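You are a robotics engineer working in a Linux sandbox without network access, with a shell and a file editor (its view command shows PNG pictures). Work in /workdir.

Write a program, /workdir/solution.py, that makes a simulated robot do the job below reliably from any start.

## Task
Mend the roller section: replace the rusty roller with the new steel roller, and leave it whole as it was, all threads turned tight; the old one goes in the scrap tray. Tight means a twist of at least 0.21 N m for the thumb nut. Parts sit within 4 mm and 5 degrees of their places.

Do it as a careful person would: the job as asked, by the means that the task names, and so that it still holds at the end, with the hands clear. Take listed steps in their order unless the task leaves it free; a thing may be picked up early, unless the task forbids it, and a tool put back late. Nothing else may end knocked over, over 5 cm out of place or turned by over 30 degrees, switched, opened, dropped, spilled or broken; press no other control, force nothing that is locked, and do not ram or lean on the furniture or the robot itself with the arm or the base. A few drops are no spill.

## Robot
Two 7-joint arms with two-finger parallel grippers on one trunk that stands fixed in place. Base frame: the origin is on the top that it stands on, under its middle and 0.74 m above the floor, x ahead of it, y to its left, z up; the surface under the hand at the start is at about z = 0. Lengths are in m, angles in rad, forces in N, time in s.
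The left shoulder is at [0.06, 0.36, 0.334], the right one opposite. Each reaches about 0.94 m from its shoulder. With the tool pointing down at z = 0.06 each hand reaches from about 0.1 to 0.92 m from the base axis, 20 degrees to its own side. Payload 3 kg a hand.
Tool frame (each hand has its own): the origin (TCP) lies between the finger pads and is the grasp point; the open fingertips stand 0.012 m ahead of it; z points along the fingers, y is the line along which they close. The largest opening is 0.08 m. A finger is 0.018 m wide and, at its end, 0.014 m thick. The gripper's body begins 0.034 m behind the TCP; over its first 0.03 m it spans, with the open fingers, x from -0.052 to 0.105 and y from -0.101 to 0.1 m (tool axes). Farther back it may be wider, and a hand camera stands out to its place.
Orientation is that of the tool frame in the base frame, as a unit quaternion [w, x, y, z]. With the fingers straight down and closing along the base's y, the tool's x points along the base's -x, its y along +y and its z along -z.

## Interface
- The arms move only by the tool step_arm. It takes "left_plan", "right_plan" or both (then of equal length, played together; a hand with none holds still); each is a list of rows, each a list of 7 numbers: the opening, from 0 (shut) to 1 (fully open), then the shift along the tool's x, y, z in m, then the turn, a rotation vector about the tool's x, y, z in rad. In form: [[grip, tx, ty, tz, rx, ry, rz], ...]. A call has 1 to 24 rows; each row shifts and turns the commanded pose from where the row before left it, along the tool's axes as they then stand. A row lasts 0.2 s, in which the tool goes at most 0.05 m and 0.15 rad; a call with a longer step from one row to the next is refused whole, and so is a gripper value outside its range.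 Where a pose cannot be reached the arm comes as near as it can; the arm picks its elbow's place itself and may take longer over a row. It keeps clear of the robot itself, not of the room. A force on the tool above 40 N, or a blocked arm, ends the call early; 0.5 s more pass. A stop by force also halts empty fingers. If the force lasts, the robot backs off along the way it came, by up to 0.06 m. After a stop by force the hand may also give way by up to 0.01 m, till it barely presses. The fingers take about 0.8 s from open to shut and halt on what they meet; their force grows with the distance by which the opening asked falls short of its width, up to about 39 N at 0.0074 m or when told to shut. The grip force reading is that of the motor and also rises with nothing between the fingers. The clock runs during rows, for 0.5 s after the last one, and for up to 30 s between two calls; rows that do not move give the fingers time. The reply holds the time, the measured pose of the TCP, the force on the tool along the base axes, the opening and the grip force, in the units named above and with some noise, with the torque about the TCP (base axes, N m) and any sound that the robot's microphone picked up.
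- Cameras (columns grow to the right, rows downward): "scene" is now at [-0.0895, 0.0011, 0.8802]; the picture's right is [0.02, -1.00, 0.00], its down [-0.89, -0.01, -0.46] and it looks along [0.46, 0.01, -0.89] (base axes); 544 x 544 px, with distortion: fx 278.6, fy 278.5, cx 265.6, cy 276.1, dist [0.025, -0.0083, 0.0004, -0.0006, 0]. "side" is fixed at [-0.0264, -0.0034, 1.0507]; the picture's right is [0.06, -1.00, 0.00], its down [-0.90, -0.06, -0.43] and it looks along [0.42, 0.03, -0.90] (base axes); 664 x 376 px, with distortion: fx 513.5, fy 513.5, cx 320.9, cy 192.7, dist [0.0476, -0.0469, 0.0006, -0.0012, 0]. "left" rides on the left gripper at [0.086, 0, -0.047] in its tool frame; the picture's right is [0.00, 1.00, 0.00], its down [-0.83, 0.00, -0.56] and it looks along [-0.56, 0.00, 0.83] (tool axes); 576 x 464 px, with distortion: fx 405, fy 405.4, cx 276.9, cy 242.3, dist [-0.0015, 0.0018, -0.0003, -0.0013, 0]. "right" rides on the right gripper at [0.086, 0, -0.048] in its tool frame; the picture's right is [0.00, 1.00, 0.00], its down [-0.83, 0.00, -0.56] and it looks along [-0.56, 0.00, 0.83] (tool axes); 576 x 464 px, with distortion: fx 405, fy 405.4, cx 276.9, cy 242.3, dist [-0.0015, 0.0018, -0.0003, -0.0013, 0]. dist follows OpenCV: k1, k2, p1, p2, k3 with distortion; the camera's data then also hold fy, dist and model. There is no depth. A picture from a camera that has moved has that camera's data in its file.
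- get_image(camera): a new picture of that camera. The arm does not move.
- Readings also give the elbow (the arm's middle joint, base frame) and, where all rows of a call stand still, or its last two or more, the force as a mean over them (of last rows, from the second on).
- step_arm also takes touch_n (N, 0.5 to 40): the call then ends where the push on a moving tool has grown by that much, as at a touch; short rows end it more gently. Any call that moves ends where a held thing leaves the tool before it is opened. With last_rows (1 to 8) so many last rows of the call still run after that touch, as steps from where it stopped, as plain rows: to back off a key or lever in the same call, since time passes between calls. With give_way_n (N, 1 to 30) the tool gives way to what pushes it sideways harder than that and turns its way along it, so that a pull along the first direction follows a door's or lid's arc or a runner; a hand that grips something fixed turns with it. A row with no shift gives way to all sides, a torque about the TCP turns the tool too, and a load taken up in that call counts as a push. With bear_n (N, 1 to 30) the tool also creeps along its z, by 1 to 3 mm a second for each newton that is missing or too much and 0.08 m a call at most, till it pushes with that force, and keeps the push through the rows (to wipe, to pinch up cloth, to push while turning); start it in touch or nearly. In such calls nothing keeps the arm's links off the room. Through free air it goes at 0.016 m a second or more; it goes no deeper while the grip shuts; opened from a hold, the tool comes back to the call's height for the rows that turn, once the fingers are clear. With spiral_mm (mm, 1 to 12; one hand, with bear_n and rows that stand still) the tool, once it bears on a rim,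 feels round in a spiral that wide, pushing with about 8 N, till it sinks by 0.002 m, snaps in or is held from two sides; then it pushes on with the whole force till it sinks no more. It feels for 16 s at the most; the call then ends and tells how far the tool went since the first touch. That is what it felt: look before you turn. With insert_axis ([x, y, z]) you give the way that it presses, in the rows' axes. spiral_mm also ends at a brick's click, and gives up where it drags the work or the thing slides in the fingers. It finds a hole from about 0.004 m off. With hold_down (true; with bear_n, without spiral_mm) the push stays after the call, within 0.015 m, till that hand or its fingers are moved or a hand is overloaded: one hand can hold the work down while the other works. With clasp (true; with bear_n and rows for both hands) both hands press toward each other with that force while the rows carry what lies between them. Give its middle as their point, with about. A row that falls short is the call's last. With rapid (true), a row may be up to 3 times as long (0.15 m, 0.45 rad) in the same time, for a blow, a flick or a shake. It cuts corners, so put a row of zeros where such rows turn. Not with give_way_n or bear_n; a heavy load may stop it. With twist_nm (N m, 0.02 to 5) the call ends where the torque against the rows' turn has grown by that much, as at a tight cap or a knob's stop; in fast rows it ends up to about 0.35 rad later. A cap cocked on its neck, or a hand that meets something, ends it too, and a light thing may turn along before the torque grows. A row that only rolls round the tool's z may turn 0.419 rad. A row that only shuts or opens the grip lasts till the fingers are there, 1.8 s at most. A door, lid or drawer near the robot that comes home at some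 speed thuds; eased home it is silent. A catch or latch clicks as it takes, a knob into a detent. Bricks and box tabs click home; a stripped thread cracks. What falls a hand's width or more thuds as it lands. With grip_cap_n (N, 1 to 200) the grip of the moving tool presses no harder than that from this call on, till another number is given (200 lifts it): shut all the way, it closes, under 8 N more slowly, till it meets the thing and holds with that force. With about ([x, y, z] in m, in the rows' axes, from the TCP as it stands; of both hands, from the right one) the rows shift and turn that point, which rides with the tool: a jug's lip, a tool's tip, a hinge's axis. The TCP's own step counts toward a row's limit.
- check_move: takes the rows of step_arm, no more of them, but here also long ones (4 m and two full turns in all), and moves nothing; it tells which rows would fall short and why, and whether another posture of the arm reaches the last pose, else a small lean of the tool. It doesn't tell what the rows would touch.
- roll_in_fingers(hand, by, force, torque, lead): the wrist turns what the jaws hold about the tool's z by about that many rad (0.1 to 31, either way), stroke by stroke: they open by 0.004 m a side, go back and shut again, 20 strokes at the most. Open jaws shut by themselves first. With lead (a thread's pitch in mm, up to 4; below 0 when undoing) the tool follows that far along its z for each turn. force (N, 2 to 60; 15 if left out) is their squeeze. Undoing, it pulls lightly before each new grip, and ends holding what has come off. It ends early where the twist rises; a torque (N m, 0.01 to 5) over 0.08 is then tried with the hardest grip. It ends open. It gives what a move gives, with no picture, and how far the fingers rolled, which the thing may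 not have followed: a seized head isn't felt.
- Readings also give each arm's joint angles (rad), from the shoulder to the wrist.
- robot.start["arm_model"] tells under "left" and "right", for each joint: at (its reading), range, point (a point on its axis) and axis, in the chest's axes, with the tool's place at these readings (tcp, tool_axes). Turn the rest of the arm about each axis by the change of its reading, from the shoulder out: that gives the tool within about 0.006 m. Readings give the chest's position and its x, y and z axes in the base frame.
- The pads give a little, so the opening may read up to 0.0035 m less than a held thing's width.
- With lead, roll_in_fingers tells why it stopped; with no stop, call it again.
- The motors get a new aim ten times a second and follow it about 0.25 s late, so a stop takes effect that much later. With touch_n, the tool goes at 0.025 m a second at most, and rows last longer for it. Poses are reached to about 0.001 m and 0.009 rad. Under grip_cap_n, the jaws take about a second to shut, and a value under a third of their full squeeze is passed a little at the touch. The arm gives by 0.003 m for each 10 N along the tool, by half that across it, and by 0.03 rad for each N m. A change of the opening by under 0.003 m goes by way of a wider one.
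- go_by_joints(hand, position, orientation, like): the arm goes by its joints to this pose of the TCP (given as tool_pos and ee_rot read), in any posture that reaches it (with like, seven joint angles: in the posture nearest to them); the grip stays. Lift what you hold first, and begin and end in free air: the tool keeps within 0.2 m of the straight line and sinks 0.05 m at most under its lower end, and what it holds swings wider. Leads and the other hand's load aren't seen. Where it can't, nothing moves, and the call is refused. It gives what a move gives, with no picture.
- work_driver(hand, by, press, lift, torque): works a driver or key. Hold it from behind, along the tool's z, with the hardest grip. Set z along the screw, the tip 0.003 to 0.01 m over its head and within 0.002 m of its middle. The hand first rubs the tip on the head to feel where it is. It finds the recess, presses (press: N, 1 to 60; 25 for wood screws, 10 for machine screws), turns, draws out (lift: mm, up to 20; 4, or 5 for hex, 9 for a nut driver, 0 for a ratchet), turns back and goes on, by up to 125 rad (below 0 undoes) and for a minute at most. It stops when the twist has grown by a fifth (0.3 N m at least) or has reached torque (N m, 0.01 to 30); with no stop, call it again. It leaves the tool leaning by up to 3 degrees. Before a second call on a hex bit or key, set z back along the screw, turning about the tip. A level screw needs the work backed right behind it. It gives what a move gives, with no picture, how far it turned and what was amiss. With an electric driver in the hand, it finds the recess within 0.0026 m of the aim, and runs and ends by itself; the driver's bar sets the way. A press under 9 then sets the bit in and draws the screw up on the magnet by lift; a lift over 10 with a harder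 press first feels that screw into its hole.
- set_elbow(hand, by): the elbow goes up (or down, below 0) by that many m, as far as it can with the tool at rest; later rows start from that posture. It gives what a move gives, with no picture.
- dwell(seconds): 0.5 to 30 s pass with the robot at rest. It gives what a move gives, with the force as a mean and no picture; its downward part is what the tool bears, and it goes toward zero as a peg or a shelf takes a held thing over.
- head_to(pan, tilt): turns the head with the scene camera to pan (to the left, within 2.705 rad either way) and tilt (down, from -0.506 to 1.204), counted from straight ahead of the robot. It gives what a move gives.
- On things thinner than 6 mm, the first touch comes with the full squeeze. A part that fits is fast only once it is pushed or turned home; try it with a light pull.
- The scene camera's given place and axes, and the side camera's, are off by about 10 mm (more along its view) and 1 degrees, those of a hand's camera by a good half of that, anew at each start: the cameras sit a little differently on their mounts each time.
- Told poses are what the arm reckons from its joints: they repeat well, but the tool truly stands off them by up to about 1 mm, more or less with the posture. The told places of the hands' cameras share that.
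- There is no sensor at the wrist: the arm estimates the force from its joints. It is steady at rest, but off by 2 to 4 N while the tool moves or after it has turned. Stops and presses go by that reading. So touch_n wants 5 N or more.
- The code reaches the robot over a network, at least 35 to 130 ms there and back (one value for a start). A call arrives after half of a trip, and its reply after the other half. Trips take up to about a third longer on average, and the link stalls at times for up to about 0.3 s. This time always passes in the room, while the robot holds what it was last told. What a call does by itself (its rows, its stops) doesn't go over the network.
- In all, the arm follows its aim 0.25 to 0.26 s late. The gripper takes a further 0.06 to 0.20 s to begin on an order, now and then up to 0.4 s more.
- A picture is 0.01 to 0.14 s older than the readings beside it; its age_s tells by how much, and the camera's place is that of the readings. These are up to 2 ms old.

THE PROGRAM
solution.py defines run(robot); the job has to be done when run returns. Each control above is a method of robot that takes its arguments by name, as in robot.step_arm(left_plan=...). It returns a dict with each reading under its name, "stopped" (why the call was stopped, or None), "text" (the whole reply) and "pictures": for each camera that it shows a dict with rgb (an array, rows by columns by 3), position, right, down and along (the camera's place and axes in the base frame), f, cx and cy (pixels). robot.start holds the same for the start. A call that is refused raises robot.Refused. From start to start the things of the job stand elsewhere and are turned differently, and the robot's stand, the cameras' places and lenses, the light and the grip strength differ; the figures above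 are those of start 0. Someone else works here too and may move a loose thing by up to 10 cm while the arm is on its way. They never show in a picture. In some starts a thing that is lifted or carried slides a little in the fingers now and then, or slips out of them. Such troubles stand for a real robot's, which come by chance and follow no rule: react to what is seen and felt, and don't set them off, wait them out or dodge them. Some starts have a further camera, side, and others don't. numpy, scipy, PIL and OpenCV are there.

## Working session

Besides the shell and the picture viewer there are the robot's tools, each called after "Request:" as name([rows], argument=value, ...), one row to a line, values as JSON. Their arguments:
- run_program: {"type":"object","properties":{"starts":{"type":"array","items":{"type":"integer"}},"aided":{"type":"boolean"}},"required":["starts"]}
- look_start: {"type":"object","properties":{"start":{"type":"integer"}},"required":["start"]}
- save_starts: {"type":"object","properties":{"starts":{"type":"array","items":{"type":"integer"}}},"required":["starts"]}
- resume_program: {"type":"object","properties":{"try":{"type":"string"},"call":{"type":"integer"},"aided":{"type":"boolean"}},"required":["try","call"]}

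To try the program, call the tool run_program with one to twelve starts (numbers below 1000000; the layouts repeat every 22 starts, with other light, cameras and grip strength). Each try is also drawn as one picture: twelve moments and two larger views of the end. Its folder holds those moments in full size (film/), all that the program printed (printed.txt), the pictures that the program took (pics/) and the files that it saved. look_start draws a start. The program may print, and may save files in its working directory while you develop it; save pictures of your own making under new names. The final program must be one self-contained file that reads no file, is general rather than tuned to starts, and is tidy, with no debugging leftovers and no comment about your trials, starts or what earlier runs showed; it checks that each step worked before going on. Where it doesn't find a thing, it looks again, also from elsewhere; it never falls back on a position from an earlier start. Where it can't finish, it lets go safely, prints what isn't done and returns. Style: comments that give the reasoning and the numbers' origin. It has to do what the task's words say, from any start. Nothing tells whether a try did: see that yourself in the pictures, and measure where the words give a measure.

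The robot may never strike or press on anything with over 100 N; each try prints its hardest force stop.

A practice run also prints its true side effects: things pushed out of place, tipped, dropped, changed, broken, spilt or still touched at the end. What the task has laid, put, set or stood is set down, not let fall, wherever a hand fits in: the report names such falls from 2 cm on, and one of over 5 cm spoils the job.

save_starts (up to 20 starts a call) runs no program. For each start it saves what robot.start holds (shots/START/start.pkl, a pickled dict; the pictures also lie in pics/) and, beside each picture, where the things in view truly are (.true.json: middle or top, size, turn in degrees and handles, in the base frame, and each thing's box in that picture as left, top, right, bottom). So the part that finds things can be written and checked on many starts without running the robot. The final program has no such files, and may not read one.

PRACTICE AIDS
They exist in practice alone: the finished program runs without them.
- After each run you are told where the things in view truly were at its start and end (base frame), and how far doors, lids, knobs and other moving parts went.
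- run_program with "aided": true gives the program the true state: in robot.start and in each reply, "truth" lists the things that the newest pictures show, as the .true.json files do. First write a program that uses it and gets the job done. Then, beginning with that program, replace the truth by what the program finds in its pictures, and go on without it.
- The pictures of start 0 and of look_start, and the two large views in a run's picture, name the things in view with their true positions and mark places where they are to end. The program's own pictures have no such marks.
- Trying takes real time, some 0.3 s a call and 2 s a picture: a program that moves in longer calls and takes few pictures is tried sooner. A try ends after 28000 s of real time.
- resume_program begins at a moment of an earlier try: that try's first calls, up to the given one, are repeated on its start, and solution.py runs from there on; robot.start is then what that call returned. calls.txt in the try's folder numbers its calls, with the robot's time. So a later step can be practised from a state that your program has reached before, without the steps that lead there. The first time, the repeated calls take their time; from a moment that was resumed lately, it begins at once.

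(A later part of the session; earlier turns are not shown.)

```bash
cd /workdir && cat src/a_geom.py src/b_model.py src/c_vision.py
```

```text
import contextlib
import copy
import itertools

import cv2
import numpy as np
from scipy.spatial import ConvexHull, cKDTree
from scipy.spatial.transform import Rotation

UP = np.array([0.0, 0.0, 1.0])
FLAT = np.array([1.0, 1.0, 0.0])


def first_of(pair):
    return pair[0]


def turn(vector):
    return Rotation.from_rotvec(vector).as_matrix()


def about_z(angle):
    return turn(UP * angle)


def wrap(angle, period=2 * np.pi):
    return (angle + period / 2) % period - period / 2


def all_round(count):
    """So many evenly spaced angles, the small ones first."""
    return np.array(sorted(wrap(np.arange(count) * 2 * np.pi / count), key=abs))


def heading(yaw):
    return np.array([np.cos(yaw), np.sin(yaw), 0.0])


def rotation(pose):
    """A pose is [x, y, z, roll, pitch, yaw]; a long thing lies along its own x."""
    return Rotation.from_euler('xyz', pose[3:]).as_matrix()


def pose_of(place, axes):
    return np.r_[place, Rotation.from_matrix(axes).as_euler('xyz')]


def point(pose, local):
    return pose[:3] + np.asarray(local, float) @ rotation(pose).T


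def compose(outer, inner):
    return pose_of(point(outer, inner[:3]), rotation(outer) @ rotation(inner))


def inverse(pose):
    return pose_of(-pose[:3] @ rotation(pose), rotation(pose).T)


def level(place, yaw):
    return np.r_[place, 0.0, 0.0, yaw]


def moved(pose, shift):
    return np.r_[pose[:3] + shift, pose[3:]]


def at_height(pose, z):
    return moved(pose, (z - pose[2]) * UP)


def overturned(pose):
    return np.cos(pose[3]) < 0


def on_edge(pose):
    return abs(np.sin(pose[3])) > 0.7


def apart(a, b):
    return np.hypot(a[..., 0] - b[..., 0], a[..., 1] - b[..., 1])


# The parts' sizes in m, from fitting these outlines to close pictures of them.
KEEPER = np.array([0.300, 0.0219, 0.014])
PIN_U, PIN_TOP, PIN_HOLE, STUD_HOLE = 0.136, 0.061, 0.00345, 0.0047
NUT_RADIUS, NUT_HEIGHT, WHEEL, COLLAR, BORE = 0.0147, 0.015, 0.010, 0.008, 0.00435
ROLLER_RADIUS, BODY, CAP_RADIUS, CAP_END, STUB_RADIUS, STUB_END = 0.020, 0.099, 0.019, 0.101, 0.005, 0.118
TRAY = np.array([0.290, 0.120, 0.040])
RAIL = np.array([0.300, 0.022, 0.050])
RAIL_V, AXLE_Z, KEEPER_Z, FRAME_TOP, NUT_Z, STUD_TOP = 0.114, 0.045, 0.057, 0.065, 0.072, 0.078
PITCH, THREAD = 0.00125, 6.1 * 2 * np.pi  # a nut's travel for each turn, and its turn from loose to tight
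SLOTS = (-0.1125, -0.0375, 0.0375, 0.1125)
STUDS = np.array([[0, -RAIL_V, 0], [0, RAIL_V, 0]])
BENCH = np.array([0.35, 0.0, 0.0])  # the middle of the bench that both arms reach


class Part:
    """A convex piece of a thing. Its outline is looked for in the named colour channels, from afar in the first.

    sign is +1 where the inside is higher in them, -1 where lower, 0 if either.
    A part with no channel only hides others; one that is not solid hides nothing.
    """

    def __init__(self, corners, channels='', sign=0, solid=True):
        self.corners, self.channels, self.sign = corners, channels.split(), sign
        self.planes = np.unique(ConvexHull(corners).equations.round(7), axis=0) if solid else None

    def rim(self, view, pose):
        """Points along its outline, clockwise in the picture."""
        corners = point(pose, self.corners)
        pixels, ahead = view.project(corners)
        if ahead.sum() < 3:
            return corners[:0]
        hull = cv2.convexHull(pixels[ahead].astype(np.float32), clockwise=False, returnPoints=False)[:, 0]
        return corners[ahead][np.r_[hull, hull[0]]]


class Sleeve(Part):
    """One border of the half of a roller's body that faces the camera.

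    Borders 0 and 2 are the long edges; 1 and 3 are the arcs where the body meets the dark end caps.
    """

    def __init__(self, middle, axis, border, channels):
        body = rings(middle, axis, [(-BODY, ROLLER_RADIUS), (BODY, ROLLER_RADIUS)])
        super().__init__(body, channels, border % 2, solid=border == 0)
        self.middle, self.axis, self.border = middle, axis, border

    def rim(self, view, pose):
        _, y, z = np.roll(point(inverse(pose), view.eye) - self.middle, -self.axis)
        spread = np.arccos(min(ROLLER_RADIUS / np.hypot(y, z), 1))
        sense, run = (1 if self.border < 2 else -1), np.linspace(-1, 1, 17)
        along, across, radius = (BODY + 0.001, 0.9 * run, CAP_RADIUS) if self.border % 2 else (BODY * run, -1, ROLLER_RADIUS)
        angle = np.arctan2(z, y) + sense * spread * across + 0 * run
        local = np.c_[sense * along + 0 * run, radius * np.cos(angle), radius * np.sin(angle)]
        places = point(pose, np.roll(local, self.axis, axis=1) + self.middle)
        return places[view.project(places)[1]]


def box(middle, size):
    # Corners every 15 mm or so, for a long box may reach behind a hand camera.
    along = np.linspace(-0.5, 0.5, 2 + int(size[0] / 0.015))
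    return np.array(list(itertools.product(along, (-0.5, 0.5), (-0.5, 0.5)))) * size + middle


def rings(middle, axis, profile):
    """Corners of a round piece; profile lists (place along the axis, radius)."""
    angle = np.linspace(0, 2 * np.pi, 40, endpoint=False)
    ring = np.c_[np.zeros(40), np.cos(angle), np.sin(angle)]
    return np.roll(np.vstack([ring * r + [s, 0, 0] for s, r in profile]), axis, axis=1) + middle


def disc(middle, at, radius, channels, sign):
    return Part(rings(middle, 2, [(at, radius)]), channels, sign, solid=False)


def keeper_parts(middle=np.zeros(3)):
    holes = ((-PIN_U, PIN_HOLE), (0, STUD_HOLE), (PIN_U, PIN_HOLE))
    return [Part(box(middle, KEEPER), 'yellow', 1)] + [
        disc(middle + [u, 0, 0], face * KEEPER[2] / 2, radius, 'yellow', -1)
        for u, radius in holes for face in (-1, 1)]


def nut_parts(middle=np.zeros(3)):
    """The knurled wheel, the collar under it, and both mouths of the bore."""
    r, top = NUT_RADIUS, NUT_HEIGHT / 2
    low = top - WHEEL
    wheel = Part(rings(middle, 2, [(low, r - 0.0005), (low + 0.0007, r), (top - 0.0009, r), (top, r - 0.0005)]), 'yellow')
    # The bore begins 0.8 mm in, under a countersink, and must not be hidden by the face round it.
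    mouth = top - 0.0008
    wheel.planes = Part(rings(middle, 2, [(low, r), (mouth, r)])).planes
    collar = Part(rings(middle, 2, [(-mouth, COLLAR), (low, COLLAR)]))
    return [wheel, collar] + [disc(middle, face * mouth, BORE, 'light', -1) for face in (1, -1)]


def roller_parts(middle=np.zeros(3), axis=0, channels='light red'):
    stub = np.array([(CAP_END, STUB_RADIUS), (STUB_END - 0.001, STUB_RADIUS), (STUB_END, STUB_RADIUS - 0.001)])
    return ([Sleeve(middle, axis, border, channels) for border in range(4)]
            + [Part(rings(middle, axis, stub * [end, 1]), 'light red') for end in (1, -1)])


def tray_parts():
    corner = rings(np.zeros(3), 2, [(-TRAY[2] / 2, 0.014), (TRAY[2] / 2, 0.014)])
    walls = [box([0, side * (TRAY[1] / 2 - 0.002), 0], [TRAY[0] - 0.028, 0.004, TRAY[2]]) for side in (-1, 1)]
    walls += [box([side * (TRAY[0] / 2 - 0.002), 0, 0], [0.004, TRAY[1] - 0.028, TRAY[2]]) for side in (-1, 1)]
    return [Part(corner + np.sign(corner) * (TRAY / 2 - 0.014) * FLAT, 'red', 1, solid=False), *map(Part, walls)]


def bare_frame_parts(slots):
    """The frame with its keepers off, and with rollers in these slots."""
    parts = [part for u in slots for part in roller_parts(np.array([u, 0, AXLE_Z]), 1)]
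    for stud in STUDS:
        # A stud's foot mirrors the dark rail, and a rail's inner edges lie in shadow: both are left out.
        shaft = Part(rings(stud, 2, [(0.064, 0.004), (STUD_TOP - 0.001, 0.004), (STUD_TOP, 0.003)]), 'light yellow')
        shadow = Part(box(stud * (1 - RAIL[1] / 2 / RAIL_V) + RAIL[2] / 2 * UP, [RAIL[0], 0.003, RAIL[2] + 0.003]))
        parts += [shaft, disc(stud, STUD_TOP, 0.003, 'light', 0), Part(box(stud + RAIL[2] / 2 * UP, RAIL), 'light red'), shadow]
        parts += [Part(rings(stud + [u, 0, 0], 2, [(RAIL[2], 0.003), (PIN_TOP, 0.003)])) for u in (-PIN_U, PIN_U)]
    return parts


def whole_frame_parts():
    """The frame as it is found. Its yellow and brass parts have the sharpest outlines."""
    parts = [Part(rings([u, 0, AXLE_Z], 1, [(-0.1025, 0.0205), (0.1025, 0.0205)])) for u in SLOTS]
    for stud in STUDS:
        parts += keeper_parts(stud + KEEPER_Z * UP) + nut_parts(stud + NUT_Z * UP)
        parts.append(disc(stud, STUD_TOP, 0.003, 'light', 1))
    return parts

REACHES = (30, 20, 12, 8, 5, 3, 2.5, 2)  # how many pixels from the outline an edge is looked for, round by round


class View:
    """One picture and the camera that took it."""

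    def __init__(self, picture, mount, hidden_by=()):
        u, _, v = np.linalg.svd(np.array([picture['right'], picture['down'], picture['along']]).T)
        self.told_axes, self.told_eye = u @ v, np.array(picture['position'], float)
        self.told = pose_of(self.told_eye, self.told_axes)
        self.focal = np.array([picture['f'], picture.get('fy', picture['f'])])
        self.centre = np.array([picture['cx'], picture['cy']])
        self.dist = picture.get('dist', np.zeros(5))
        self.size = np.array(picture['rgb'].shape[1::-1])
        self.hidden_by = list(hidden_by)
        self.set_mount(mount)
        rgb = self.rgb = picture['rgb'].astype(np.float32)
        red, green, blue = cv2.split(cv2.GaussianBlur(rgb, (0, 0), 0.8))
        self.channels = {'light': (red + green + blue) / 3,
                         'yellow': (red + green) / 2 - blue,
                         'red': red - green}

    def set_mount(self, mount):
        """mount: the camera's true shift and turn from its told place, in its own axes."""
        self.eye = self.told_eye + self.told_axes @ mount[:3]
        self.axes = self.told_axes @ turn(mount[3:])

    def within(self, pose):
        """The same view, reckoned in the axes of that pose."""
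        view, back = copy.copy(self), inverse(pose)
        view.eye, view.axes = point(back, self.eye), rotation(back) @ self.axes
        view.hidden_by = [(parts, compose(back, theirs)) for parts, theirs in self.hidden_by]
        return view

    def project(self, points):
        """Pixels of the points, and which of them lie in front of the lens."""
        local = (points - self.eye) @ self.axes
        x, y = (local[:, :2] / np.maximum(local[:, 2:], 1e-4)).T
        r2 = np.minimum(x * x + y * y, 3.0)
        k1, k2, p1, p2, k3 = self.dist
        radial = 1 + r2 * (k1 + r2 * (k2 + r2 * k3))
        bent = np.c_[x * radial + 2 * p1 * x * y + p2 * (r2 + 2 * x * x),
                     y * radial + 2 * p2 * x * y + p1 * (r2 + 2 * y * y)]
        return bent * self.focal + self.centre, (x * x + y * y < 25) & (local[:, 2] > 0.005)

    def place_at(self, places, z):
        """The places at that height which show at the same pixels."""
        return self.eye + (places - self.eye) * (z - self.eye[2]) / (places[..., 2:] - self.eye[2])

    def inside(self, pixels, border=3):
        return ((pixels > border) & (pixels < self.size - 1 - border)).all(axis=1)

    def covered(self, places):
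        """Which places lie behind something else."""
        found = np.zeros(len(places), bool)
        for parts, pose in self.hidden_by:
            found |= hidden(self.eye, places, parts, pose)
        return found

    def sample(self, image, pixels):
        pixels = pixels.astype(np.float32)
        return cv2.remap(image, pixels[..., 0], pixels[..., 1], cv2.INTER_LINEAR, borderMode=cv2.BORDER_REPLICATE)

    def from_above(self, middle, half, cell):
        """The level square about middle as a camera at the same place, looking straight down, would see it."""
        count = int(round(half / cell))
        steps = np.arange(-count, count + 1) * cell
        x, y = np.meshgrid(steps, -steps)
        places = np.c_[x.ravel(), y.ravel(), 0 * x.ravel()] + middle
        pixels, ahead = self.project(places)
        shown = ahead & self.inside(pixels)
        shown[shown] = ~self.covered(places[shown])
        blur = 0.3 * cell * self.focal[0] / np.linalg.norm(middle - self.eye)
        picture = dict(rgb=self.sample(cv2.GaussianBlur(self.rgb, (0, 0), blur), pixels.reshape(*x.shape, 2)),
                       position=self.eye, right=[1, 0, 0], down=[0, -1, 0], along=[0, 0, -1],
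                       f=(self.eye[2] - middle[2]) / cell,
                       cx=count + (self.eye[0] - middle[0]) / cell, cy=count - (self.eye[1] - middle[1]) / cell)
        above = View(picture, np.zeros(6))
        above.places, above.shown = places.reshape(*x.shape, 3), shown.reshape(x.shape)
        return above


def hidden(eye, points, parts, pose):
    """Which points have a solid part between them and the eye."""
    axes = rotation(pose)
    eye, rays = (eye - pose[:3]) @ axes, (points - eye) @ axes
    found = np.zeros(len(points), bool)
    for part in parts:
        if part.planes is not None:
            # Shrunk by 0.4 mm, so that a part does not hide its own outline.
            gap = part.planes[:, :3] @ eye + part.planes[:, 3] + 0.0004
            slope = rays @ part.planes[:, :3].T
            cut = -gap / np.where(slope == 0, 1e-12, slope)
            enter = np.where(slope < 0, cut, 0).max(axis=1)
            found |= enter < np.minimum(np.where(slope >= 0, cut, 1).min(axis=1), 1)
    return found


def outline(view, parts, pose, spacing=5.0, whole=False):
    """Points on the parts' visible outlines: place, pixel, outward normal in the picture, part."""
    rows = []
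    for index, part in enumerate(parts):
        rim = part.rim(view, pose) if part.channels else []
        if len(rim) < 2:
            continue
        side = np.diff(view.project(rim)[0], axis=0)
        length = np.hypot(*side.T) + 1e-9
        ends = np.cumsum(length)
        count = max(int(ends[-1] / spacing), 8)
        at = (np.arange(count) + 0.5) * ends[-1] / count
        k = np.searchsorted(ends, at)
        share = ((at - ends[k]) / length[k] + 1)[:, None]
        # Evenly spaced in the picture means evenly spaced in inverse depth.
        near, far = (1 / ((rim[i] - view.eye) @ view.axes[:, 2:]) for i in (k, k + 1))
        share = share * far / (share * far + (1 - share) * near)
        places = rim[k] + share * (rim[k + 1] - rim[k])
        rows.append(np.c_[places, side[k, 1] / length[k], -side[k, 0] / length[k], np.full(count, index)])
    rows = np.vstack(rows) if rows else np.zeros((0, 6))
    pixels = view.project(rows[:, :3])[0]
    rows, pixels = rows[view.inside(pixels) | whole], pixels[view.inside(pixels) | whole]
    keep = ~hidden(view.eye, rows[:, :3], parts, pose) & ~view.covered(rows[:, :3])
    return rows[keep, :3], pixels[keep], rows[keep, 3:5], rows[keep, 5].astype(int)


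def edge_offsets(view, parts, pixels, normals, which, reach):
    """How far out along each normal the nearest sharp step lies, in pixels (nan: none)."""
    steps = np.arange(-reach - 4, reach + 4.01, 0.5)
    offsets = np.full(len(pixels), np.nan)
    tangents = normals[:, ::-1] * [1, -1]
    for index in np.unique(which):
        part, rows = parts[index], which == index
        line = pixels[rows, None] + steps[:, None] * normals[rows, None]
        profile = np.array([sum(view.sample(view.channels[name], line + k * tangents[rows, None]) for k in (-1.5, 0, 1.5)) / 3
                            for name in part.channels])
        fall = (profile[..., :-4] - profile[..., 4:]) / 2
        # Shading and highlights on steel change smoothly: take off the slope 2.5 px to either side.
        sharp = fall[..., 5:-5] - (fall[..., :-10] + fall[..., 10:]) / 2
        fall, at = fall[..., 5:-5], steps[7:-7]
        sign = part.sign or np.sign(fall)
        strength = np.minimum(sign * fall, 2 * sign * sharp).max(axis=0)
        score = np.sqrt(np.maximum(strength, 0)) * np.exp(-0.5 * (at / reach) ** 2)
        peak = (strength[:, 1:-1] >= strength[:, :-2]) & (strength[:, 1:-1] > strength[:, 2:])
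        best = np.argmax(score[:, 1:-1] * peak, axis=1) + 1
        n = np.arange(len(best))
        a, b, c = (strength[n, best + k] for k in (-1, 0, 1))
        fine = 0.25 * (a - c) / np.minimum(a - 2 * b + c, -1e-6)
        offsets[rows] = np.where(peak[n, best - 1] & (b > 1.5), at[best] + fine, np.nan)
    return offsets


def fit(views, parts, pose, slack, mount=None, mount_slack=None, reaches=REACHES, trace=None):
    """Move the pose (and the camera's mount, if given) till the outlines lie on the pictures' edges.

    slack: how far each number may be expected to stray from its first value.
    Returns the pose, the mount and the share of the outline that lies within 1.5 px of an edge.
    Short outlines count for more in it: a long edge alone would fit many a thing.
    """
    first = np.r_[pose, np.zeros(6) if mount is None else mount]
    stiffness = 1 / np.r_[slack, np.zeros(6) if mount is None else mount_slack].clip(1e-7) ** 2
    state, share = first.copy(), 0.0
    for reach in reaches:
        pose, slopes, misses, worths = state[:6], [], [], []
        hinges = np.c_[rotation(pose)[:, 0], heading(pose[5] + np.pi / 2), UP]
        for view in views:
            if mount is not None:
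                view.set_mount(state[6:])
            places, pixels, normals, which = outline(view, parts, pose)
            misses.append(edge_offsets(view, parts, pixels, normals, which, reach))
            worths.append(1 / np.sqrt(np.bincount(which)[which]))
            local = (places - view.eye) @ view.axes
            pull = normals * view.focal / local[:, 2:]
            pull = np.c_[pull, -(pull * local[:, :2]).sum(axis=1) / local[:, 2]]
            world = pull @ view.axes.T
            slopes.append(np.c_[world, np.cross(places - pose[:3], world) @ hinges, -pull, -np.cross(local, pull)])
            if trace is not None and reach == reaches[-1]:
                trace.append((view, places, pixels, normals, which, misses[-1]))
        slope, miss, worth = np.vstack(slopes), np.concatenate(misses), np.concatenate(worths)
        found = np.isfinite(miss)
        if found.sum() < 8:
            return first[:6], first[6:], 0.0
        slope, miss, step = slope[found], miss[found], np.zeros(12)
        for width in reach * np.array([1, 0.6, 0.4, 0.3, 0.3]):
            # Neighbouring points err together, so each counts as if good to 2 px only.
            weight = 0.25 / (1 + ((miss - slope @ step) / width) ** 2) ** 2
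            step = np.linalg.solve((slope.T * weight) @ slope + np.diag(stiffness),
                                   slope.T @ (weight * miss) + stiffness * (first - state))
        state += step
        share = worth[found] @ (abs(miss - slope @ step) < 1.5) / worth.sum()
    return state[:6], state[6:], share


def refine(view, parts, guess, slack):
    """The best of several fits: (share, pose). A long reach mends a poor guess, but may lose a good one."""
    best = 0.0, guess
    for skip in (4, 2, 0):
        pose, _, share = fit([view], parts, guess, slack, reaches=REACHES[skip:])
        best = max(best, (share, pose), key=first_of)
        if share > 0.9:
            break
    return best


def search(view, parts, middle, half, yaws, cell, count=12):
    """The level poses about middle at which the outline best matches the picture's edges: (score, pose)."""
    reach = int(max(np.hypot(*part.corners[:, :2].T).max() for part in parts) * 1.3 / cell) + 4
    rise = np.median([part.corners[:, 2].mean() for part in parts if part.channels]) * UP
    above = view.from_above(middle + rise, half + reach * cell, cell)
    shown = cv2.erode(above.shown.astype(np.uint8), np.ones((5, 5)))
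    edges = {}
    for name, image in above.channels.items():
        slope = (cv2.Sobel(image, cv2.CV_32F, 1, 0) + 1j * cv2.Sobel(image, cv2.CV_32F, 0, 1)) / 8
        # Steps of over some 4 grey levels a cell count alike; the bench's streaks are weaker.
        edges[name] = -slope / (abs(slope) + 4) * shown
    centre = above.project((middle + rise)[None])[0][0]
    best, best_yaw = np.full(shown.shape, -1.0), np.zeros(shown.shape)
    for yaw in yaws:
        _, pixels, normals, which = outline(above, parts, level(middle, yaw), 1.0, whole=True)
        columns, rows = np.clip(np.round(pixels - centre).astype(int) + reach, 0, 2 * reach).T
        kernels = {}
        for index in np.unique(which):
            part, chosen = parts[index], which == index
            normal = normals[chosen] @ [1, 1j]
            kernel = kernels.setdefault((part.channels[0], part.sign == 0), np.zeros((2 * reach + 1,) * 2, complex))
            # Doubling the angles makes a step count alike in either sense.
            np.add.at(kernel, (rows[chosen], columns[chosen]), part.sign * normal if part.sign else normal ** 2)
        score = 0
        for (channel, either), kernel in kernels.items():
            edge = edges[channel] ** 2 / (abs(edges[channel]) + 1e-6) if either else edges[channel]
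            for half_of in (np.real, np.imag):
                score += cv2.filter2D(half_of(edge).astype(np.float32), -1, half_of(kernel).astype(np.float32) / len(which))
        best_yaw[score > best] = yaw
        best = np.maximum(best, score)
    best, best_yaw, places = (a[reach:-reach, reach:-reach] for a in (best.astype(np.float32), best_yaw, above.places))
    peaks = np.argwhere(best == cv2.dilate(best, np.ones((7, 7))))
    peaks = peaks[np.argsort(-best[tuple(peaks.T)])[:count]]
    return [(best[r, c], level(places[r, c] - rise, best_yaw[r, c])) for r, c in peaks]


def colour(view, places):
    """Median hue (degrees), saturation and brightness of the picture at these places."""
    pixels, ahead = view.project(places)
    pixels = pixels[ahead & view.inside(pixels)]
    if not len(pixels):
        return np.full(3, np.nan)
    rgb = np.median(view.sample(view.rgb, pixels[None]), axis=1, keepdims=True)
    hue, saturation, brightness = cv2.cvtColor(rgb.astype(np.float32), cv2.COLOR_RGB2HSV)[0, 0]
    return np.array([wrap(hue, 360), saturation, brightness])


def large_patches(mask, cells):
    _, patch, stats, _ = cv2.connectedComponentsWithStats(mask.astype(np.uint8))
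    return mask & (stats[patch, cv2.CC_STAT_AREA] > cells)


def not_bench(view):
    """A 5 mm grid of places, and at which of them the head camera sees anything but bare bench."""
    above = view.from_above(BENCH, 0.8, 0.005)
    light = above.channels['light'] + 10
    shade = np.log(cv2.GaussianBlur(light, (0, 0), 0.7))
    slope = np.hypot(cv2.Sobel(shade, cv2.CV_32F, 1, 0), cv2.Sobel(shade, cv2.CV_32F, 0, 1)) / 8
    tint = np.dstack([above.channels[name] / light for name in ('yellow', 'red')])
    # Most of what lies near the middle is bench. The limits are about twice its streaks and shading.
    near = np.linalg.norm(above.places - BENCH, axis=2) < 0.45
    tint -= np.median(tint[near], axis=0)
    odd = (slope > 0.035) | (np.linalg.norm(tint, axis=2) > 0.1) | (abs(shade - np.median(shade[near])) > 0.35) | ~above.shown
    # The safety goggles are clear but for their blue strap, and reach up to 0.1 m beyond it.
    strap = large_patches(tint[..., 0] < -0.23, 6)
    odd |= cv2.distanceTransform(np.uint8(~strap), cv2.DIST_L2, 5) < 0.1 / 0.005
    return above.places, large_patches(odd, 12)
```

```bash
cd /workdir && cat src/d_arm.py src/e_things.py; cat dbg.py
```

```text
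class Trouble(Exception):
    """A step did not work. Looking again and repeating it may cure that."""


class OutOfReach(Trouble):
    """The arm cannot get there, and has not moved."""


# A hand's pose has its z up and its x the way the camera looks: the tool frame turned over.
OVER = np.diag([-1.0, 1.0, -1.0])
FULL_OPENING = 0.08
# Joint readings, alike for both arms. Folded, the hand swings round high over the bench.
# Stowed, the arm leans away backwards, out of the head camera's view and the other arm's way.
FOLDED = np.array([-1.2, -0.35, 0.0, 2.15, 0.0, 1.34, -0.785])
STOWED = np.array([-2.75, 0.35, 0.0, 1.55, 0.0, 1.24, -0.785])
# Facing, the hands point at each other from 0.2 m apart, 0.42 m over the bench.
FACING = np.array([0.22, -0.32, -0.06, 2.58, 1.67, 1.43, 0.08])
TALL = 0.28  # the leaflet, the tallest thing on the bench, stands 0.27 m high
HIGH = 0.40
TIGHT = 0.32  # N m: half as much again as is asked for, since the arm only estimates its twist
# Distances from the shoulder between which an upright hand can work. Nearer than EASY the upper arm stands
# straight up, two of its axes fall in line, and the hand may wander as it turns.
NEAREST, EASY, FARTHEST = 0.33, 0.45, 0.78


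class Arm:
    def __init__(self, robot, side):
        self.robot, self.side = robot, side
        self.sign = 1 if side == 'left' else -1
        self.model = robot.start['arm_model'][side]
        self.chest = np.array(robot.start['chest position'])
        self.shoulder = self.chest + self.model['point'][1]
        self.read(robot.start)
        self.opening = min(self.gap, FULL_OPENING)
        self.mount = np.zeros(6)
        self.in_camera = compose(inverse(View(robot.start['pictures'][side], self.mount).told), self.pose)

    def read(self, reply):
        w, x, y, z = reply[self.side + '_ee_rot']
        self.pose = pose_of(reply[self.side + '_tool_pos'], Rotation.from_quat([x, y, z, w]).as_matrix() @ OVER)
        self.gap = reply[self.side + '_finger_gap']
        self.joints = np.array(reply[self.side + '_joint angles'])
        # The last joint tells which whole turn the yaw is in.
        rough = self.bearing(self.pose) + self.sign * self.joints[6]
        self.pose[5] = rough + wrap(self.pose[5] - rough)

    def bearing(self, place):
        return np.arctan2(place[1] - self.shoulder[1], place[0] - self.shoulder[0])

    def easy_yaw(self, place):
        """The yaw at which the wrist is in the middle of its range of 2.86 rad either way."""
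        return self.bearing(place) + self.sign * np.mean(self.model['range'][6])

    def wound(self, pose):
        easy = self.easy_yaw(pose)
        return np.r_[pose[:5], easy + wrap(pose[5] - easy)]

    def facing(self, pose, askew=0.0):
        """Of the two yaws along a long thing, or askew to it, the one that has the camera on the shoulder's side."""
        bearing = self.bearing(pose)
        return bearing + wrap(pose[5] + askew - bearing, np.pi)

    def strain(self, place):
        """How far the place lies out of easy reach."""
        span = apart(place, self.shoulder)
        return abs(span - np.clip(span, NEAREST, FARTHEST)) + 0.2 * np.maximum(EASY - span, 0)

    def drawn_in(self, pose):
        """The nearest pose that is in reach even from high up, where the reach is 3 cm shorter."""
        return moved(pose, -max(apart(pose, self.shoulder) - FARTHEST + 0.03, 0) * heading(self.bearing(pose)))

    def rows(self, way, step, rate):
        rows, last = [], self.pose
        for start, goal in zip([self.pose] + way, way):
            change = goal - start
            count = int(max(np.linalg.norm(change[:3]) / step, np.linalg.norm(change[3:]) / rate)) + 1
            for k in range(1, count + 1):
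                pose = start + change * k / count
                tool = rotation(last) @ OVER
                twist = Rotation.from_matrix(tool.T @ rotation(pose) @ OVER).as_rotvec()
                rows.append([self.opening / FULL_OPENING, *((pose[:3] - last[:3]) @ tool), *twist])
                last = pose
        return rows

    def play(self, rows, **stops):
        """Returns why the arm stopped early, or None."""
        for k in range(0, len(rows), 24):
            reply = self.robot.step_arm(**{self.side + '_plan': np.array(rows[k:k + 24], float).tolist()}, **stops)
            self.read(reply)
            if reply['stopped']:
                return reply['stopped']

    def reaches(self, way):
        rows = self.rows([self.wound(pose) for pose in way], 1.0, 2.0)
        try:
            reply = self.robot.check_move(**{self.side + '_plan': np.array(rows, float).tolist()})
        except self.robot.Refused:
            return False
        return 'fall short' not in reply['text']

    def go(self, *way, step=0.04, rate=0.14):
        way = [self.wound(pose) for pose in way]
        stopped = self.play(self.rows(way, step, rate))
        if stopped:
            raise Trouble(f'the {self.side} arm {stopped}')
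        if np.linalg.norm(self.pose[:3] - way[-1][:3]) > 0.01:
            raise Trouble(f'the {self.side} arm fell short')

    def shift(self, by):
        """Moves straight, whichever way the hand points."""
        if stopped := self.play(self.rows([moved(self.pose, by)], 0.01, 0.1)):
            raise Trouble(f'the {self.side} arm {stopped}')

    def settle(self, pose):
        """Friction in the joints leaves the hand up to 1 mm and 0.009 rad off: take that out."""
        self.go(pose, step=0.02)
        for _ in range(5):
            miss = self.wound(pose) - self.pose
            if abs(miss[:3]).max() < 0.0003 and abs(miss[5]) < 0.0025:
                break
            self.go(pose)

    def feel(self, pose, force, step=0.004):
        """Moves slowly toward the pose. True if the hand met something on the way.

        The force is only estimated from the joints, so a stop counts once it repeats at the same place.
        """
        last = np.full(3, np.inf)
        while stopped := self.play(self.rows([self.wound(pose)], step, 0.1), touch_n=force):
            if 'left the tool' in stopped:
                raise Trouble('the part slipped out of the fingers')
            if np.linalg.norm(self.pose[:3] - last) < 0.0015:
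                return True
            last = self.pose[:3]
        return False

    def jaws(self, opening):
        self.opening = opening
        self.play([[opening / FULL_OPENING, 0, 0, 0, 0, 0, 0]] * 2)

    def spin(self, opening, yaw, rise=0.0):
        """Sets the jaws, then turns the hand about its own axis."""
        self.opening, by = opening, yaw - self.pose[5]
        count, grip = int(abs(by) / 0.41) + 1, opening / FULL_OPENING
        if stopped := self.play([[grip, 0, 0, 0, 0, 0, 0]] + [[grip, 0, 0, -rise / count, 0, 0, -by / count]] * count):
            raise Trouble(f'the {self.side} arm {stopped}')

    def tighten(self, by):
        """Rolls the nut between the fingers on by that angle at most. Returns the angle, and whether it got tight."""
        reply = self.robot.roll_in_fingers(hand=self.side, by=by, force=30, torque=TIGHT, lead=1000 * PITCH)
        self.read(reply)
        self.opening = self.gap
        stopped = reply['stopped'] or ''
        if 'force on the tool' in stopped or 'nothing' in stopped:
            raise Trouble(f'the nut does not turn: {stopped}')
        return reply['fingers rolled'], 'torque asked' in stopped

    def swing(self, joints):
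        """Goes to these joint readings, in steps short enough for go_by_joints to accept."""
        start = self.joints
        count = int(abs(joints[0] - start[0]) / 1.25) + 1
        for k in range(1, count + 1):
            posture = start + (joints - start) * k / count
            axes, shift = np.eye(3), np.zeros(3)
            for pivot, axis, angle in zip(self.model['point'], self.model['axis'], posture - self.model['at']):
                joint = turn(np.array(axis) / np.linalg.norm(axis) * angle)
                shift, axes = shift + axes @ (pivot - joint @ pivot), axes @ joint
            x, y, z, w = Rotation.from_matrix(axes @ np.transpose(self.model['tool_axes'])).as_quat()
            place = axes @ self.model['tcp'] + shift + self.chest
            self.read(self.robot.go_by_joints(hand=self.side, position=place.tolist(),
                                              orientation=[w, x, y, z], like=posture.tolist()))

    def rise(self):
        bearing = self.bearing(self.pose)
        high = level(self.shoulder * FLAT + EASY * heading(bearing) + HIGH * UP, bearing)
        self.play(self.rows([self.drawn_in(at_height(self.pose, max(self.pose[2], TALL + 0.02))), high], 0.045, 0.14))

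    def face(self, place):
        self.swing(np.r_[np.clip(-self.sign * self.bearing(place), -1.2, 1.2), FOLDED[1:]])

    def stow(self):
        self.swing(FOLDED)
        self.swing(STOWED)

    def look(self):
        """A picture from this hand. Its camera's axes also tell the hand's pose, to one more digit."""
        view = View(self.robot.get_image(camera=self.side)['pictures'][self.side], self.mount)
        view.hand = compose(view.told, self.in_camera)
        fingers = [Part(box([0, side * (self.gap / 2 + 0.016), 0.011], [0.026, 0.03, 0.05])) for side in (-1, 1)]
        view.hidden_by.append((fingers, view.hand))
        return view


LOW = 0.065  # the hand's body still passes 2 cm over the studs, and a load has under 5 cm to fall
CARRY = 0.115


class Thing:
    """Something on the bench, and where it was last seen."""

    def __init__(self, name, parts, size, seat=None, holds=(), above=0.0, peek=(0, 0), good=0.65, turns=2, spare=0.0):
        self.name, self.parts, self.size = name, parts, np.array(size)
        self.seat = seat  # its pose in the frame's axes, once the section is whole
        self.above = above  # the hand's height over its middle
        self.holds = [self.hold(along) for along in holds]  # best first
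        self.peek = peek  # how far back and inward of its goal the camera sees past it, when it is held
        self.good = good  # the share of its outline that must fit a picture
        self.spare = spare  # how far from its middle it can be held without drooping
        self.turns = turns  # in how many ways round it may be seated
        self.pose, self.handled = None, False
        self.round = size[0] == size[1]
        self.opening = size[1] + (0.01 if self.round else 0.014)
        # The hand's height over the frame with this load, which then passes the studs by 8 mm or more.
        self.carry = 0.103 if self.round else CARRY

    def hold(self, along, across=0.0):
        return level([along, across, self.above], 0)

    def spare_holds(self):
        """Holds for a tight place, which serve only to carry it into the open."""
        if not self.round:
            return [self.hold(along, across) for along in self.spare * np.array([0, 0.3, -0.3, 0.65, -0.65, 1, -1])
                    for across in (0, 0.004, -0.004)]
        # The hand leans, so that its camera or its body passes over what is in the way.
        # At 0.45 rad its fingertips are still 2 mm over the bench.
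        return [compose(np.r_[0, 0, 0, 0, lean, 0], level([along, 0, 0.011], 0))
                for along in (0, 0.005, -0.005) for lean in (0.33, 0.45, 0.2, 0.1, -0.33)]

    def presses(self):
        """Holds with the shut fingertips 2 mm over its top."""
        z = self.size[1 if on_edge(self.pose) else 2] / 2 + 0.014
        places = itertools.product(sorted(self.spine(0.6)[::2, 0], key=abs), (0,) if self.round else (0, 0.008, -0.008))
        return [level([*place, z], yaw) for place in places for yaw in (0, np.pi / 2)]

    def hand_at(self, hold, yaw):
        """The hand's pose for this hold. It stays upright where the thing slopes."""
        slope = self.pose[4] * np.cos(self.pose[5] - yaw)
        return moved(compose(level(self.pose[:3], yaw), hold), -slope * hold[0] * UP)

    def gap_to(self, places):
        """How far these places lie outside its plan."""
        out = (abs((places - self.pose[:3]) @ about_z(self.pose[5])) - self.size / 2)[..., :2]
        return np.linalg.norm(np.maximum(out, 0), axis=-1)

    def piece_gaps(self, places):
        """For each solid piece: how far these places lie outside its plan, and the height of its top."""
        axes = about_z(self.pose[5])
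        x, y, _ = np.moveaxis(places @ axes, -1, 0)
        for corners in (point(self.pose, part.corners) @ axes for part in self.parts if part.planes is not None):
            low, high = corners.min(axis=0), corners.max(axis=0)
            yield np.hypot(x - x.clip(low[0], high[0]), y - y.clip(low[1], high[1])), high[2]

    def top(self):
        return self.pose[2] + self.size[2] / 2

    def spine(self, share=1.0):
        """Points along its length, in its own axes."""
        return np.linspace(-0.5, 0.5, 9)[:, None] * self.size * [share, 0, 0]

    def seats(self):
        return [compose(self.seat, level(np.zeros(3), angle)) for angle in all_round(self.turns)]

    def slack(self, shift, tilt, yaw):
        """For fit: a roller's roll does not show."""
        return np.r_[np.ones(3) * shift, 0 if self.size[1] == self.size[2] else tilt, tilt, yaw]

    def tumbles(self):
        """Ways to lie after a fall, other than flat: the middle's height, roll, pitch and yaw."""
        if self.round:
            return [(NUT_RADIUS, np.pi / 2, 0, yaw) for yaw in all_round(8)]
        # One end lies on the bench and the other on the frame, or else a keeper lies on its narrow side.
        slopes = [(self.size[2] / 2 + self.size[0] / 2 * abs(pitch), 0, pitch, 0) for pitch in (0.3, -0.3, 0.15, -0.15)]
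        return slopes + [(self.size[1] / 2, np.pi / 2, 0, 0)] * int(self.size[1] != self.size[2])


def make_nut(stud):
    # 5 mm past the middle the camera sees the bore. The fingertips, 12 mm under the hand's point,
    # cover the wheel and stay 4 mm over the keeper and the rollers.
    return Thing('thumb nut', nut_parts(), [2 * NUT_RADIUS, 2 * NUT_RADIUS, NUT_HEIGHT],
                 level(stud + NUT_Z * UP, 0), [0.005], 0.009, good=0.6, turns=8)


def make_keeper(stud):
    # 7 mm past the middle the camera sees the stud's hole, and the fingers still fit between two rollers.
    # Its long edges alone make up to 0.79 of a close outline, and fit anywhere along it.
    # It goes back the same way round as it was.
    return Thing('keeper', keeper_parts(), KEEPER, level(stud + KEEPER_Z * UP, 0), [0.007], 0.008, (0, 0.04), 0.83, turns=1, spare=0.12)


def make_roller(name, channels):
    # 35 mm or more short of the middle, the camera sees the near end. Held over 60 mm short, a roller droops.
    return Thing(name, roller_parts(channels=channels), [2 * STUB_END, 2 * ROLLER_RADIUS, 2 * ROLLER_RADIUS],
                 None, [-0.035, -0.05], 0.005, (0.045, 0), spare=0.05)

# ================= development shim (not part of the final program) =================
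import builtins, pickle, time, traceback, inspect
_LOG=open('log.txt','w',buffering=1)
np.set_printoptions(precision=4,suppress=True,linewidth=200)
_S=dict(call=0,t=0,truth=[],depth=0,shot=None,fits=[],job=None)
class _Abort(BaseException): pass
_LIMIT=dict(troubles=6,t=2600,step=600)
def print(*a,**k):
    builtins.print('[%4d %5.0f]'%(_S['call'],_S['t'])+' '*_S['depth'],*a,file=_LOG,**k)
    if str(a[0]).startswith('Trouble'): _S['n']=_S.get('n',0)+1
class _Proxy:
    def __init__(s,r): s._r=r; s.start=r.start; s.Refused=r.Refused
    def __getattr__(s,n):
        f=getattr(s._r,n)
        def g(**k):
            if _S.get('n',0)>=_LIMIT['troubles'] or _S['t']>_LIMIT['t'] or _S['t']-_S.get('t0',0)>_LIMIT['step']: raise _Abort()
            _S['call']+=1
            try: rep=f(**k)
            except s.Refused as e:
                print('REFUSED',n,str(e)[:200]); raise
            _S['t']=rep.get('t',_S['t'])
            if n=='get_image': _S['truth']=rep.get('truth',[]); _S['shot']=(_S['call'],k['camera'])
            if n=='roll_in_fingers': print('  roll',k['by'].__round__(1),rep['fingers rolled'],rep['strokes'],(rep['stopped'] or '')[:60],'z %.4f'%rep[k['hand']+'_tool_pos'][2])
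            if n=='step_arm':
                side='left' if 'left_plan' in k else 'right'; _S['rep']=(side,rep)
                if rep['stopped']: print('  stop:',rep['stopped'].split(':',1)[-1][:38],'z %.4f'%rep[side+'_tool_pos'][2],'F',rep[side+'_wrist_force'],'grip',rep[side+'_finger_gap'],rep[side+'_finger_force'])
            for l in rep.get('text','').split('\n'):
                if 'sound' in l or 'heard' in l or (n=='step_arm' and ('short' in l or 'reach' in l)): print('  SAYS',l[:160])
            return rep
        return g
_NAMES={'new roller':'steel roller','keeper':'yellow keeper bar','frame':'roller section frame'}
def _err(name,pose):
    T=[t for t in _S['truth'] if t['name']==_NAMES.get(name,name) and 'centre' in t]
    if not T: return ''
    t=min(T,key=lambda t:np.linalg.norm(np.array(t['centre'])-pose[:3])); c=np.array(t['centre'])*([1,1,0] if name=='frame' else 1)
    dy=0 if name=='thumb nut' else np.degrees(wrap(pose[5]-np.radians(t['yaw']+(90 if name in('frame','keeper') else 0)),np.pi))
    return 'ERR %s %.1f tilt %s'%(((pose[:3]-c)*1000).round(1),dy,t['tilt'])
_fit=fit
def fit(views,parts,pose,slack,mount=None,mount_slack=None,reaches=REACHES):
    tr=[]; out=_fit(views,parts,pose,slack,mount,mount_slack,reaches,tr)
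    per=''
    if tr and len(views)==1:
        w,m=tr[0][4],tr[0][5]; per=' '.join('%d:%d/%d'%(i,(abs(m[w==i])<1.5).sum(),(w==i).sum()) for i in np.unique(w))
    if out[2]>=_S.get('best',0): _S['per']=per; _S['best']=out[2]
    job=_S['job']; names=[i for i,t in enumerate(job.things) if t.parts is parts]
    _S['fits'].append(dict(by=inspect.stack(0)[2].function,shot=_S['shot'],thing=names,guess=np.array(pose),slack=np.array(slack),out=out,truth=_S['truth'],mount=job.arm.mount if job.arm else None,side=job.arm.side if job.arm else None,
        gap=job.arm.gap if job.arm else None,poses=[t.pose for t in job.things],held=job.things.index(job.held) if job.held else None,in_hand=job.in_hand,in_camera=job.arm.in_camera if job.arm else None,idle=getattr(job,'idle',())))
    return out
def _wrap(name,after=None,quiet=False):
    f=getattr(Job,name)
    def g(self,*a,**k):
        lab=' '.join(getattr(x,'name',getattr(x,'side','')) for x in a).strip()
        if not quiet: print(name,lab,self.arm.side if self.arm else '-')
        if name in('survey','take_off','scrap','put_on'): _S['t0']=_S['t']
        _S['depth']+=1; _S['best']=0
        try: r=f(self,*a,**k)
        finally: _S['depth']-=1
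        if after and not (name=='measure' and inspect.stack(0)[1].function in ('best_fit','<listcomp>')): print(' '+name,lab,after(self,r,*a))
        return r
    g.__name__=name; setattr(Job,name,g)
for _n in ('survey','take_off','scrap','put_on','unscrew','screw_on','draw_out','overview','recover','park','turn_over','drag'): _wrap(_n)
_wrap('ways_out',lambda s,r,t:'%d %s'%(len(r),np.round(r[:2],3).tolist()),True)
_wrap('best_fit',lambda s,r,v,t,*a:'%.2f %s %s'%(r[0],r[1],_err(t.name,r[1]) if r[0] else ''),True)
_wrap('measure',lambda s,r,v,t,g:'%.2f %s d %s %s | %s'%(r[0],r[1],((r[1]-g)*1000).round(1),_err(t.name,r[1]),_S['per'][:70]),True)
_wrap('calibrate',lambda s,r,a:'share %.2f mount %s frame %s %s'%(_S['fits'][-1]['out'][2],a.mount,s.frame.pose,_err('frame',s.frame.pose)),True)
_wrap('check_hold',lambda s,r:'%s %s %.2f %s %s | %s'%(s.held.name,r,_S['best'],(s.in_hand*1000).round(1),_err(s.held.name,compose(s.arm.pose,s.in_hand)),_S['per']),True)
_wrap('head_matches',lambda s,r,v,t:' ; '.join('%s %s'%(p[[0,1,5]].round(2),_err(t.name,p)) for p in r[:2]),True)
_wrap('grasp',lambda s,r,t,*h:'%s in %s gap %.4f F %s q %s'%(s.arm.pose,s.in_hand.round(3),s.arm.gap,_S['rep'][1][s.arm.side+'_finger_force'],s.arm.joints.round(1)),True)
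_wrap('free_spots',lambda s,r,t:'%s room %.3f'%(r[0][[0,1,5]],s.room(r[0][None,:3])[0]) if r else 'none',True)
_wrap('seat',lambda s,r,t:'off %s q %s'%((compose(inverse(compose(s.frame.pose,t.seat)),t.pose)[:3]*1000).round(1),s.arm.joints.round(1)),True)
_wrap('confirm',lambda s,r,t:'off %s'%((compose(inverse(compose(s.frame.pose,t.seat)),t.pose)[:5]*1000).round(1)),True)
_go=Arm.feel
def _feel2(self,pose,force,step=0.004):
    if force==10: print('  wary leg',self.side,pose.round(2))
    return _go(self,pose,force,step)
Arm.feel=_feel2
_reaches=Arm.reaches
def _reaches2(self,way):
    r=_reaches(self,way)
    if not r: print('  unreachable',self.side,way[-1].round(3))
    return r
Arm.reaches=_reaches2
_init=Job.__init__
def _init2(self,robot): _S['job']=self; _init(self,robot)
Job.__init__=_init2
_run=run
def run(robot):
    t0=time.process_time()
    try: _run(_Proxy(robot))
    except _Abort: print('Not done: ABORT')
    except Exception: print(traceback.format_exc()); builtins.print('CRASH')
    print('END cpu %.0f'%(time.process_time()-t0))
    pickle.dump(_S['fits'],open('fits.pkl','wb'))
    L=open('log.txt').read().split('\n')
    builtins.print('\n'.join(l[:110] for l in L if 'Trouble' in l and 'forced' not in l or 'Not done' in l or 'END' in l)[-700:])
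```

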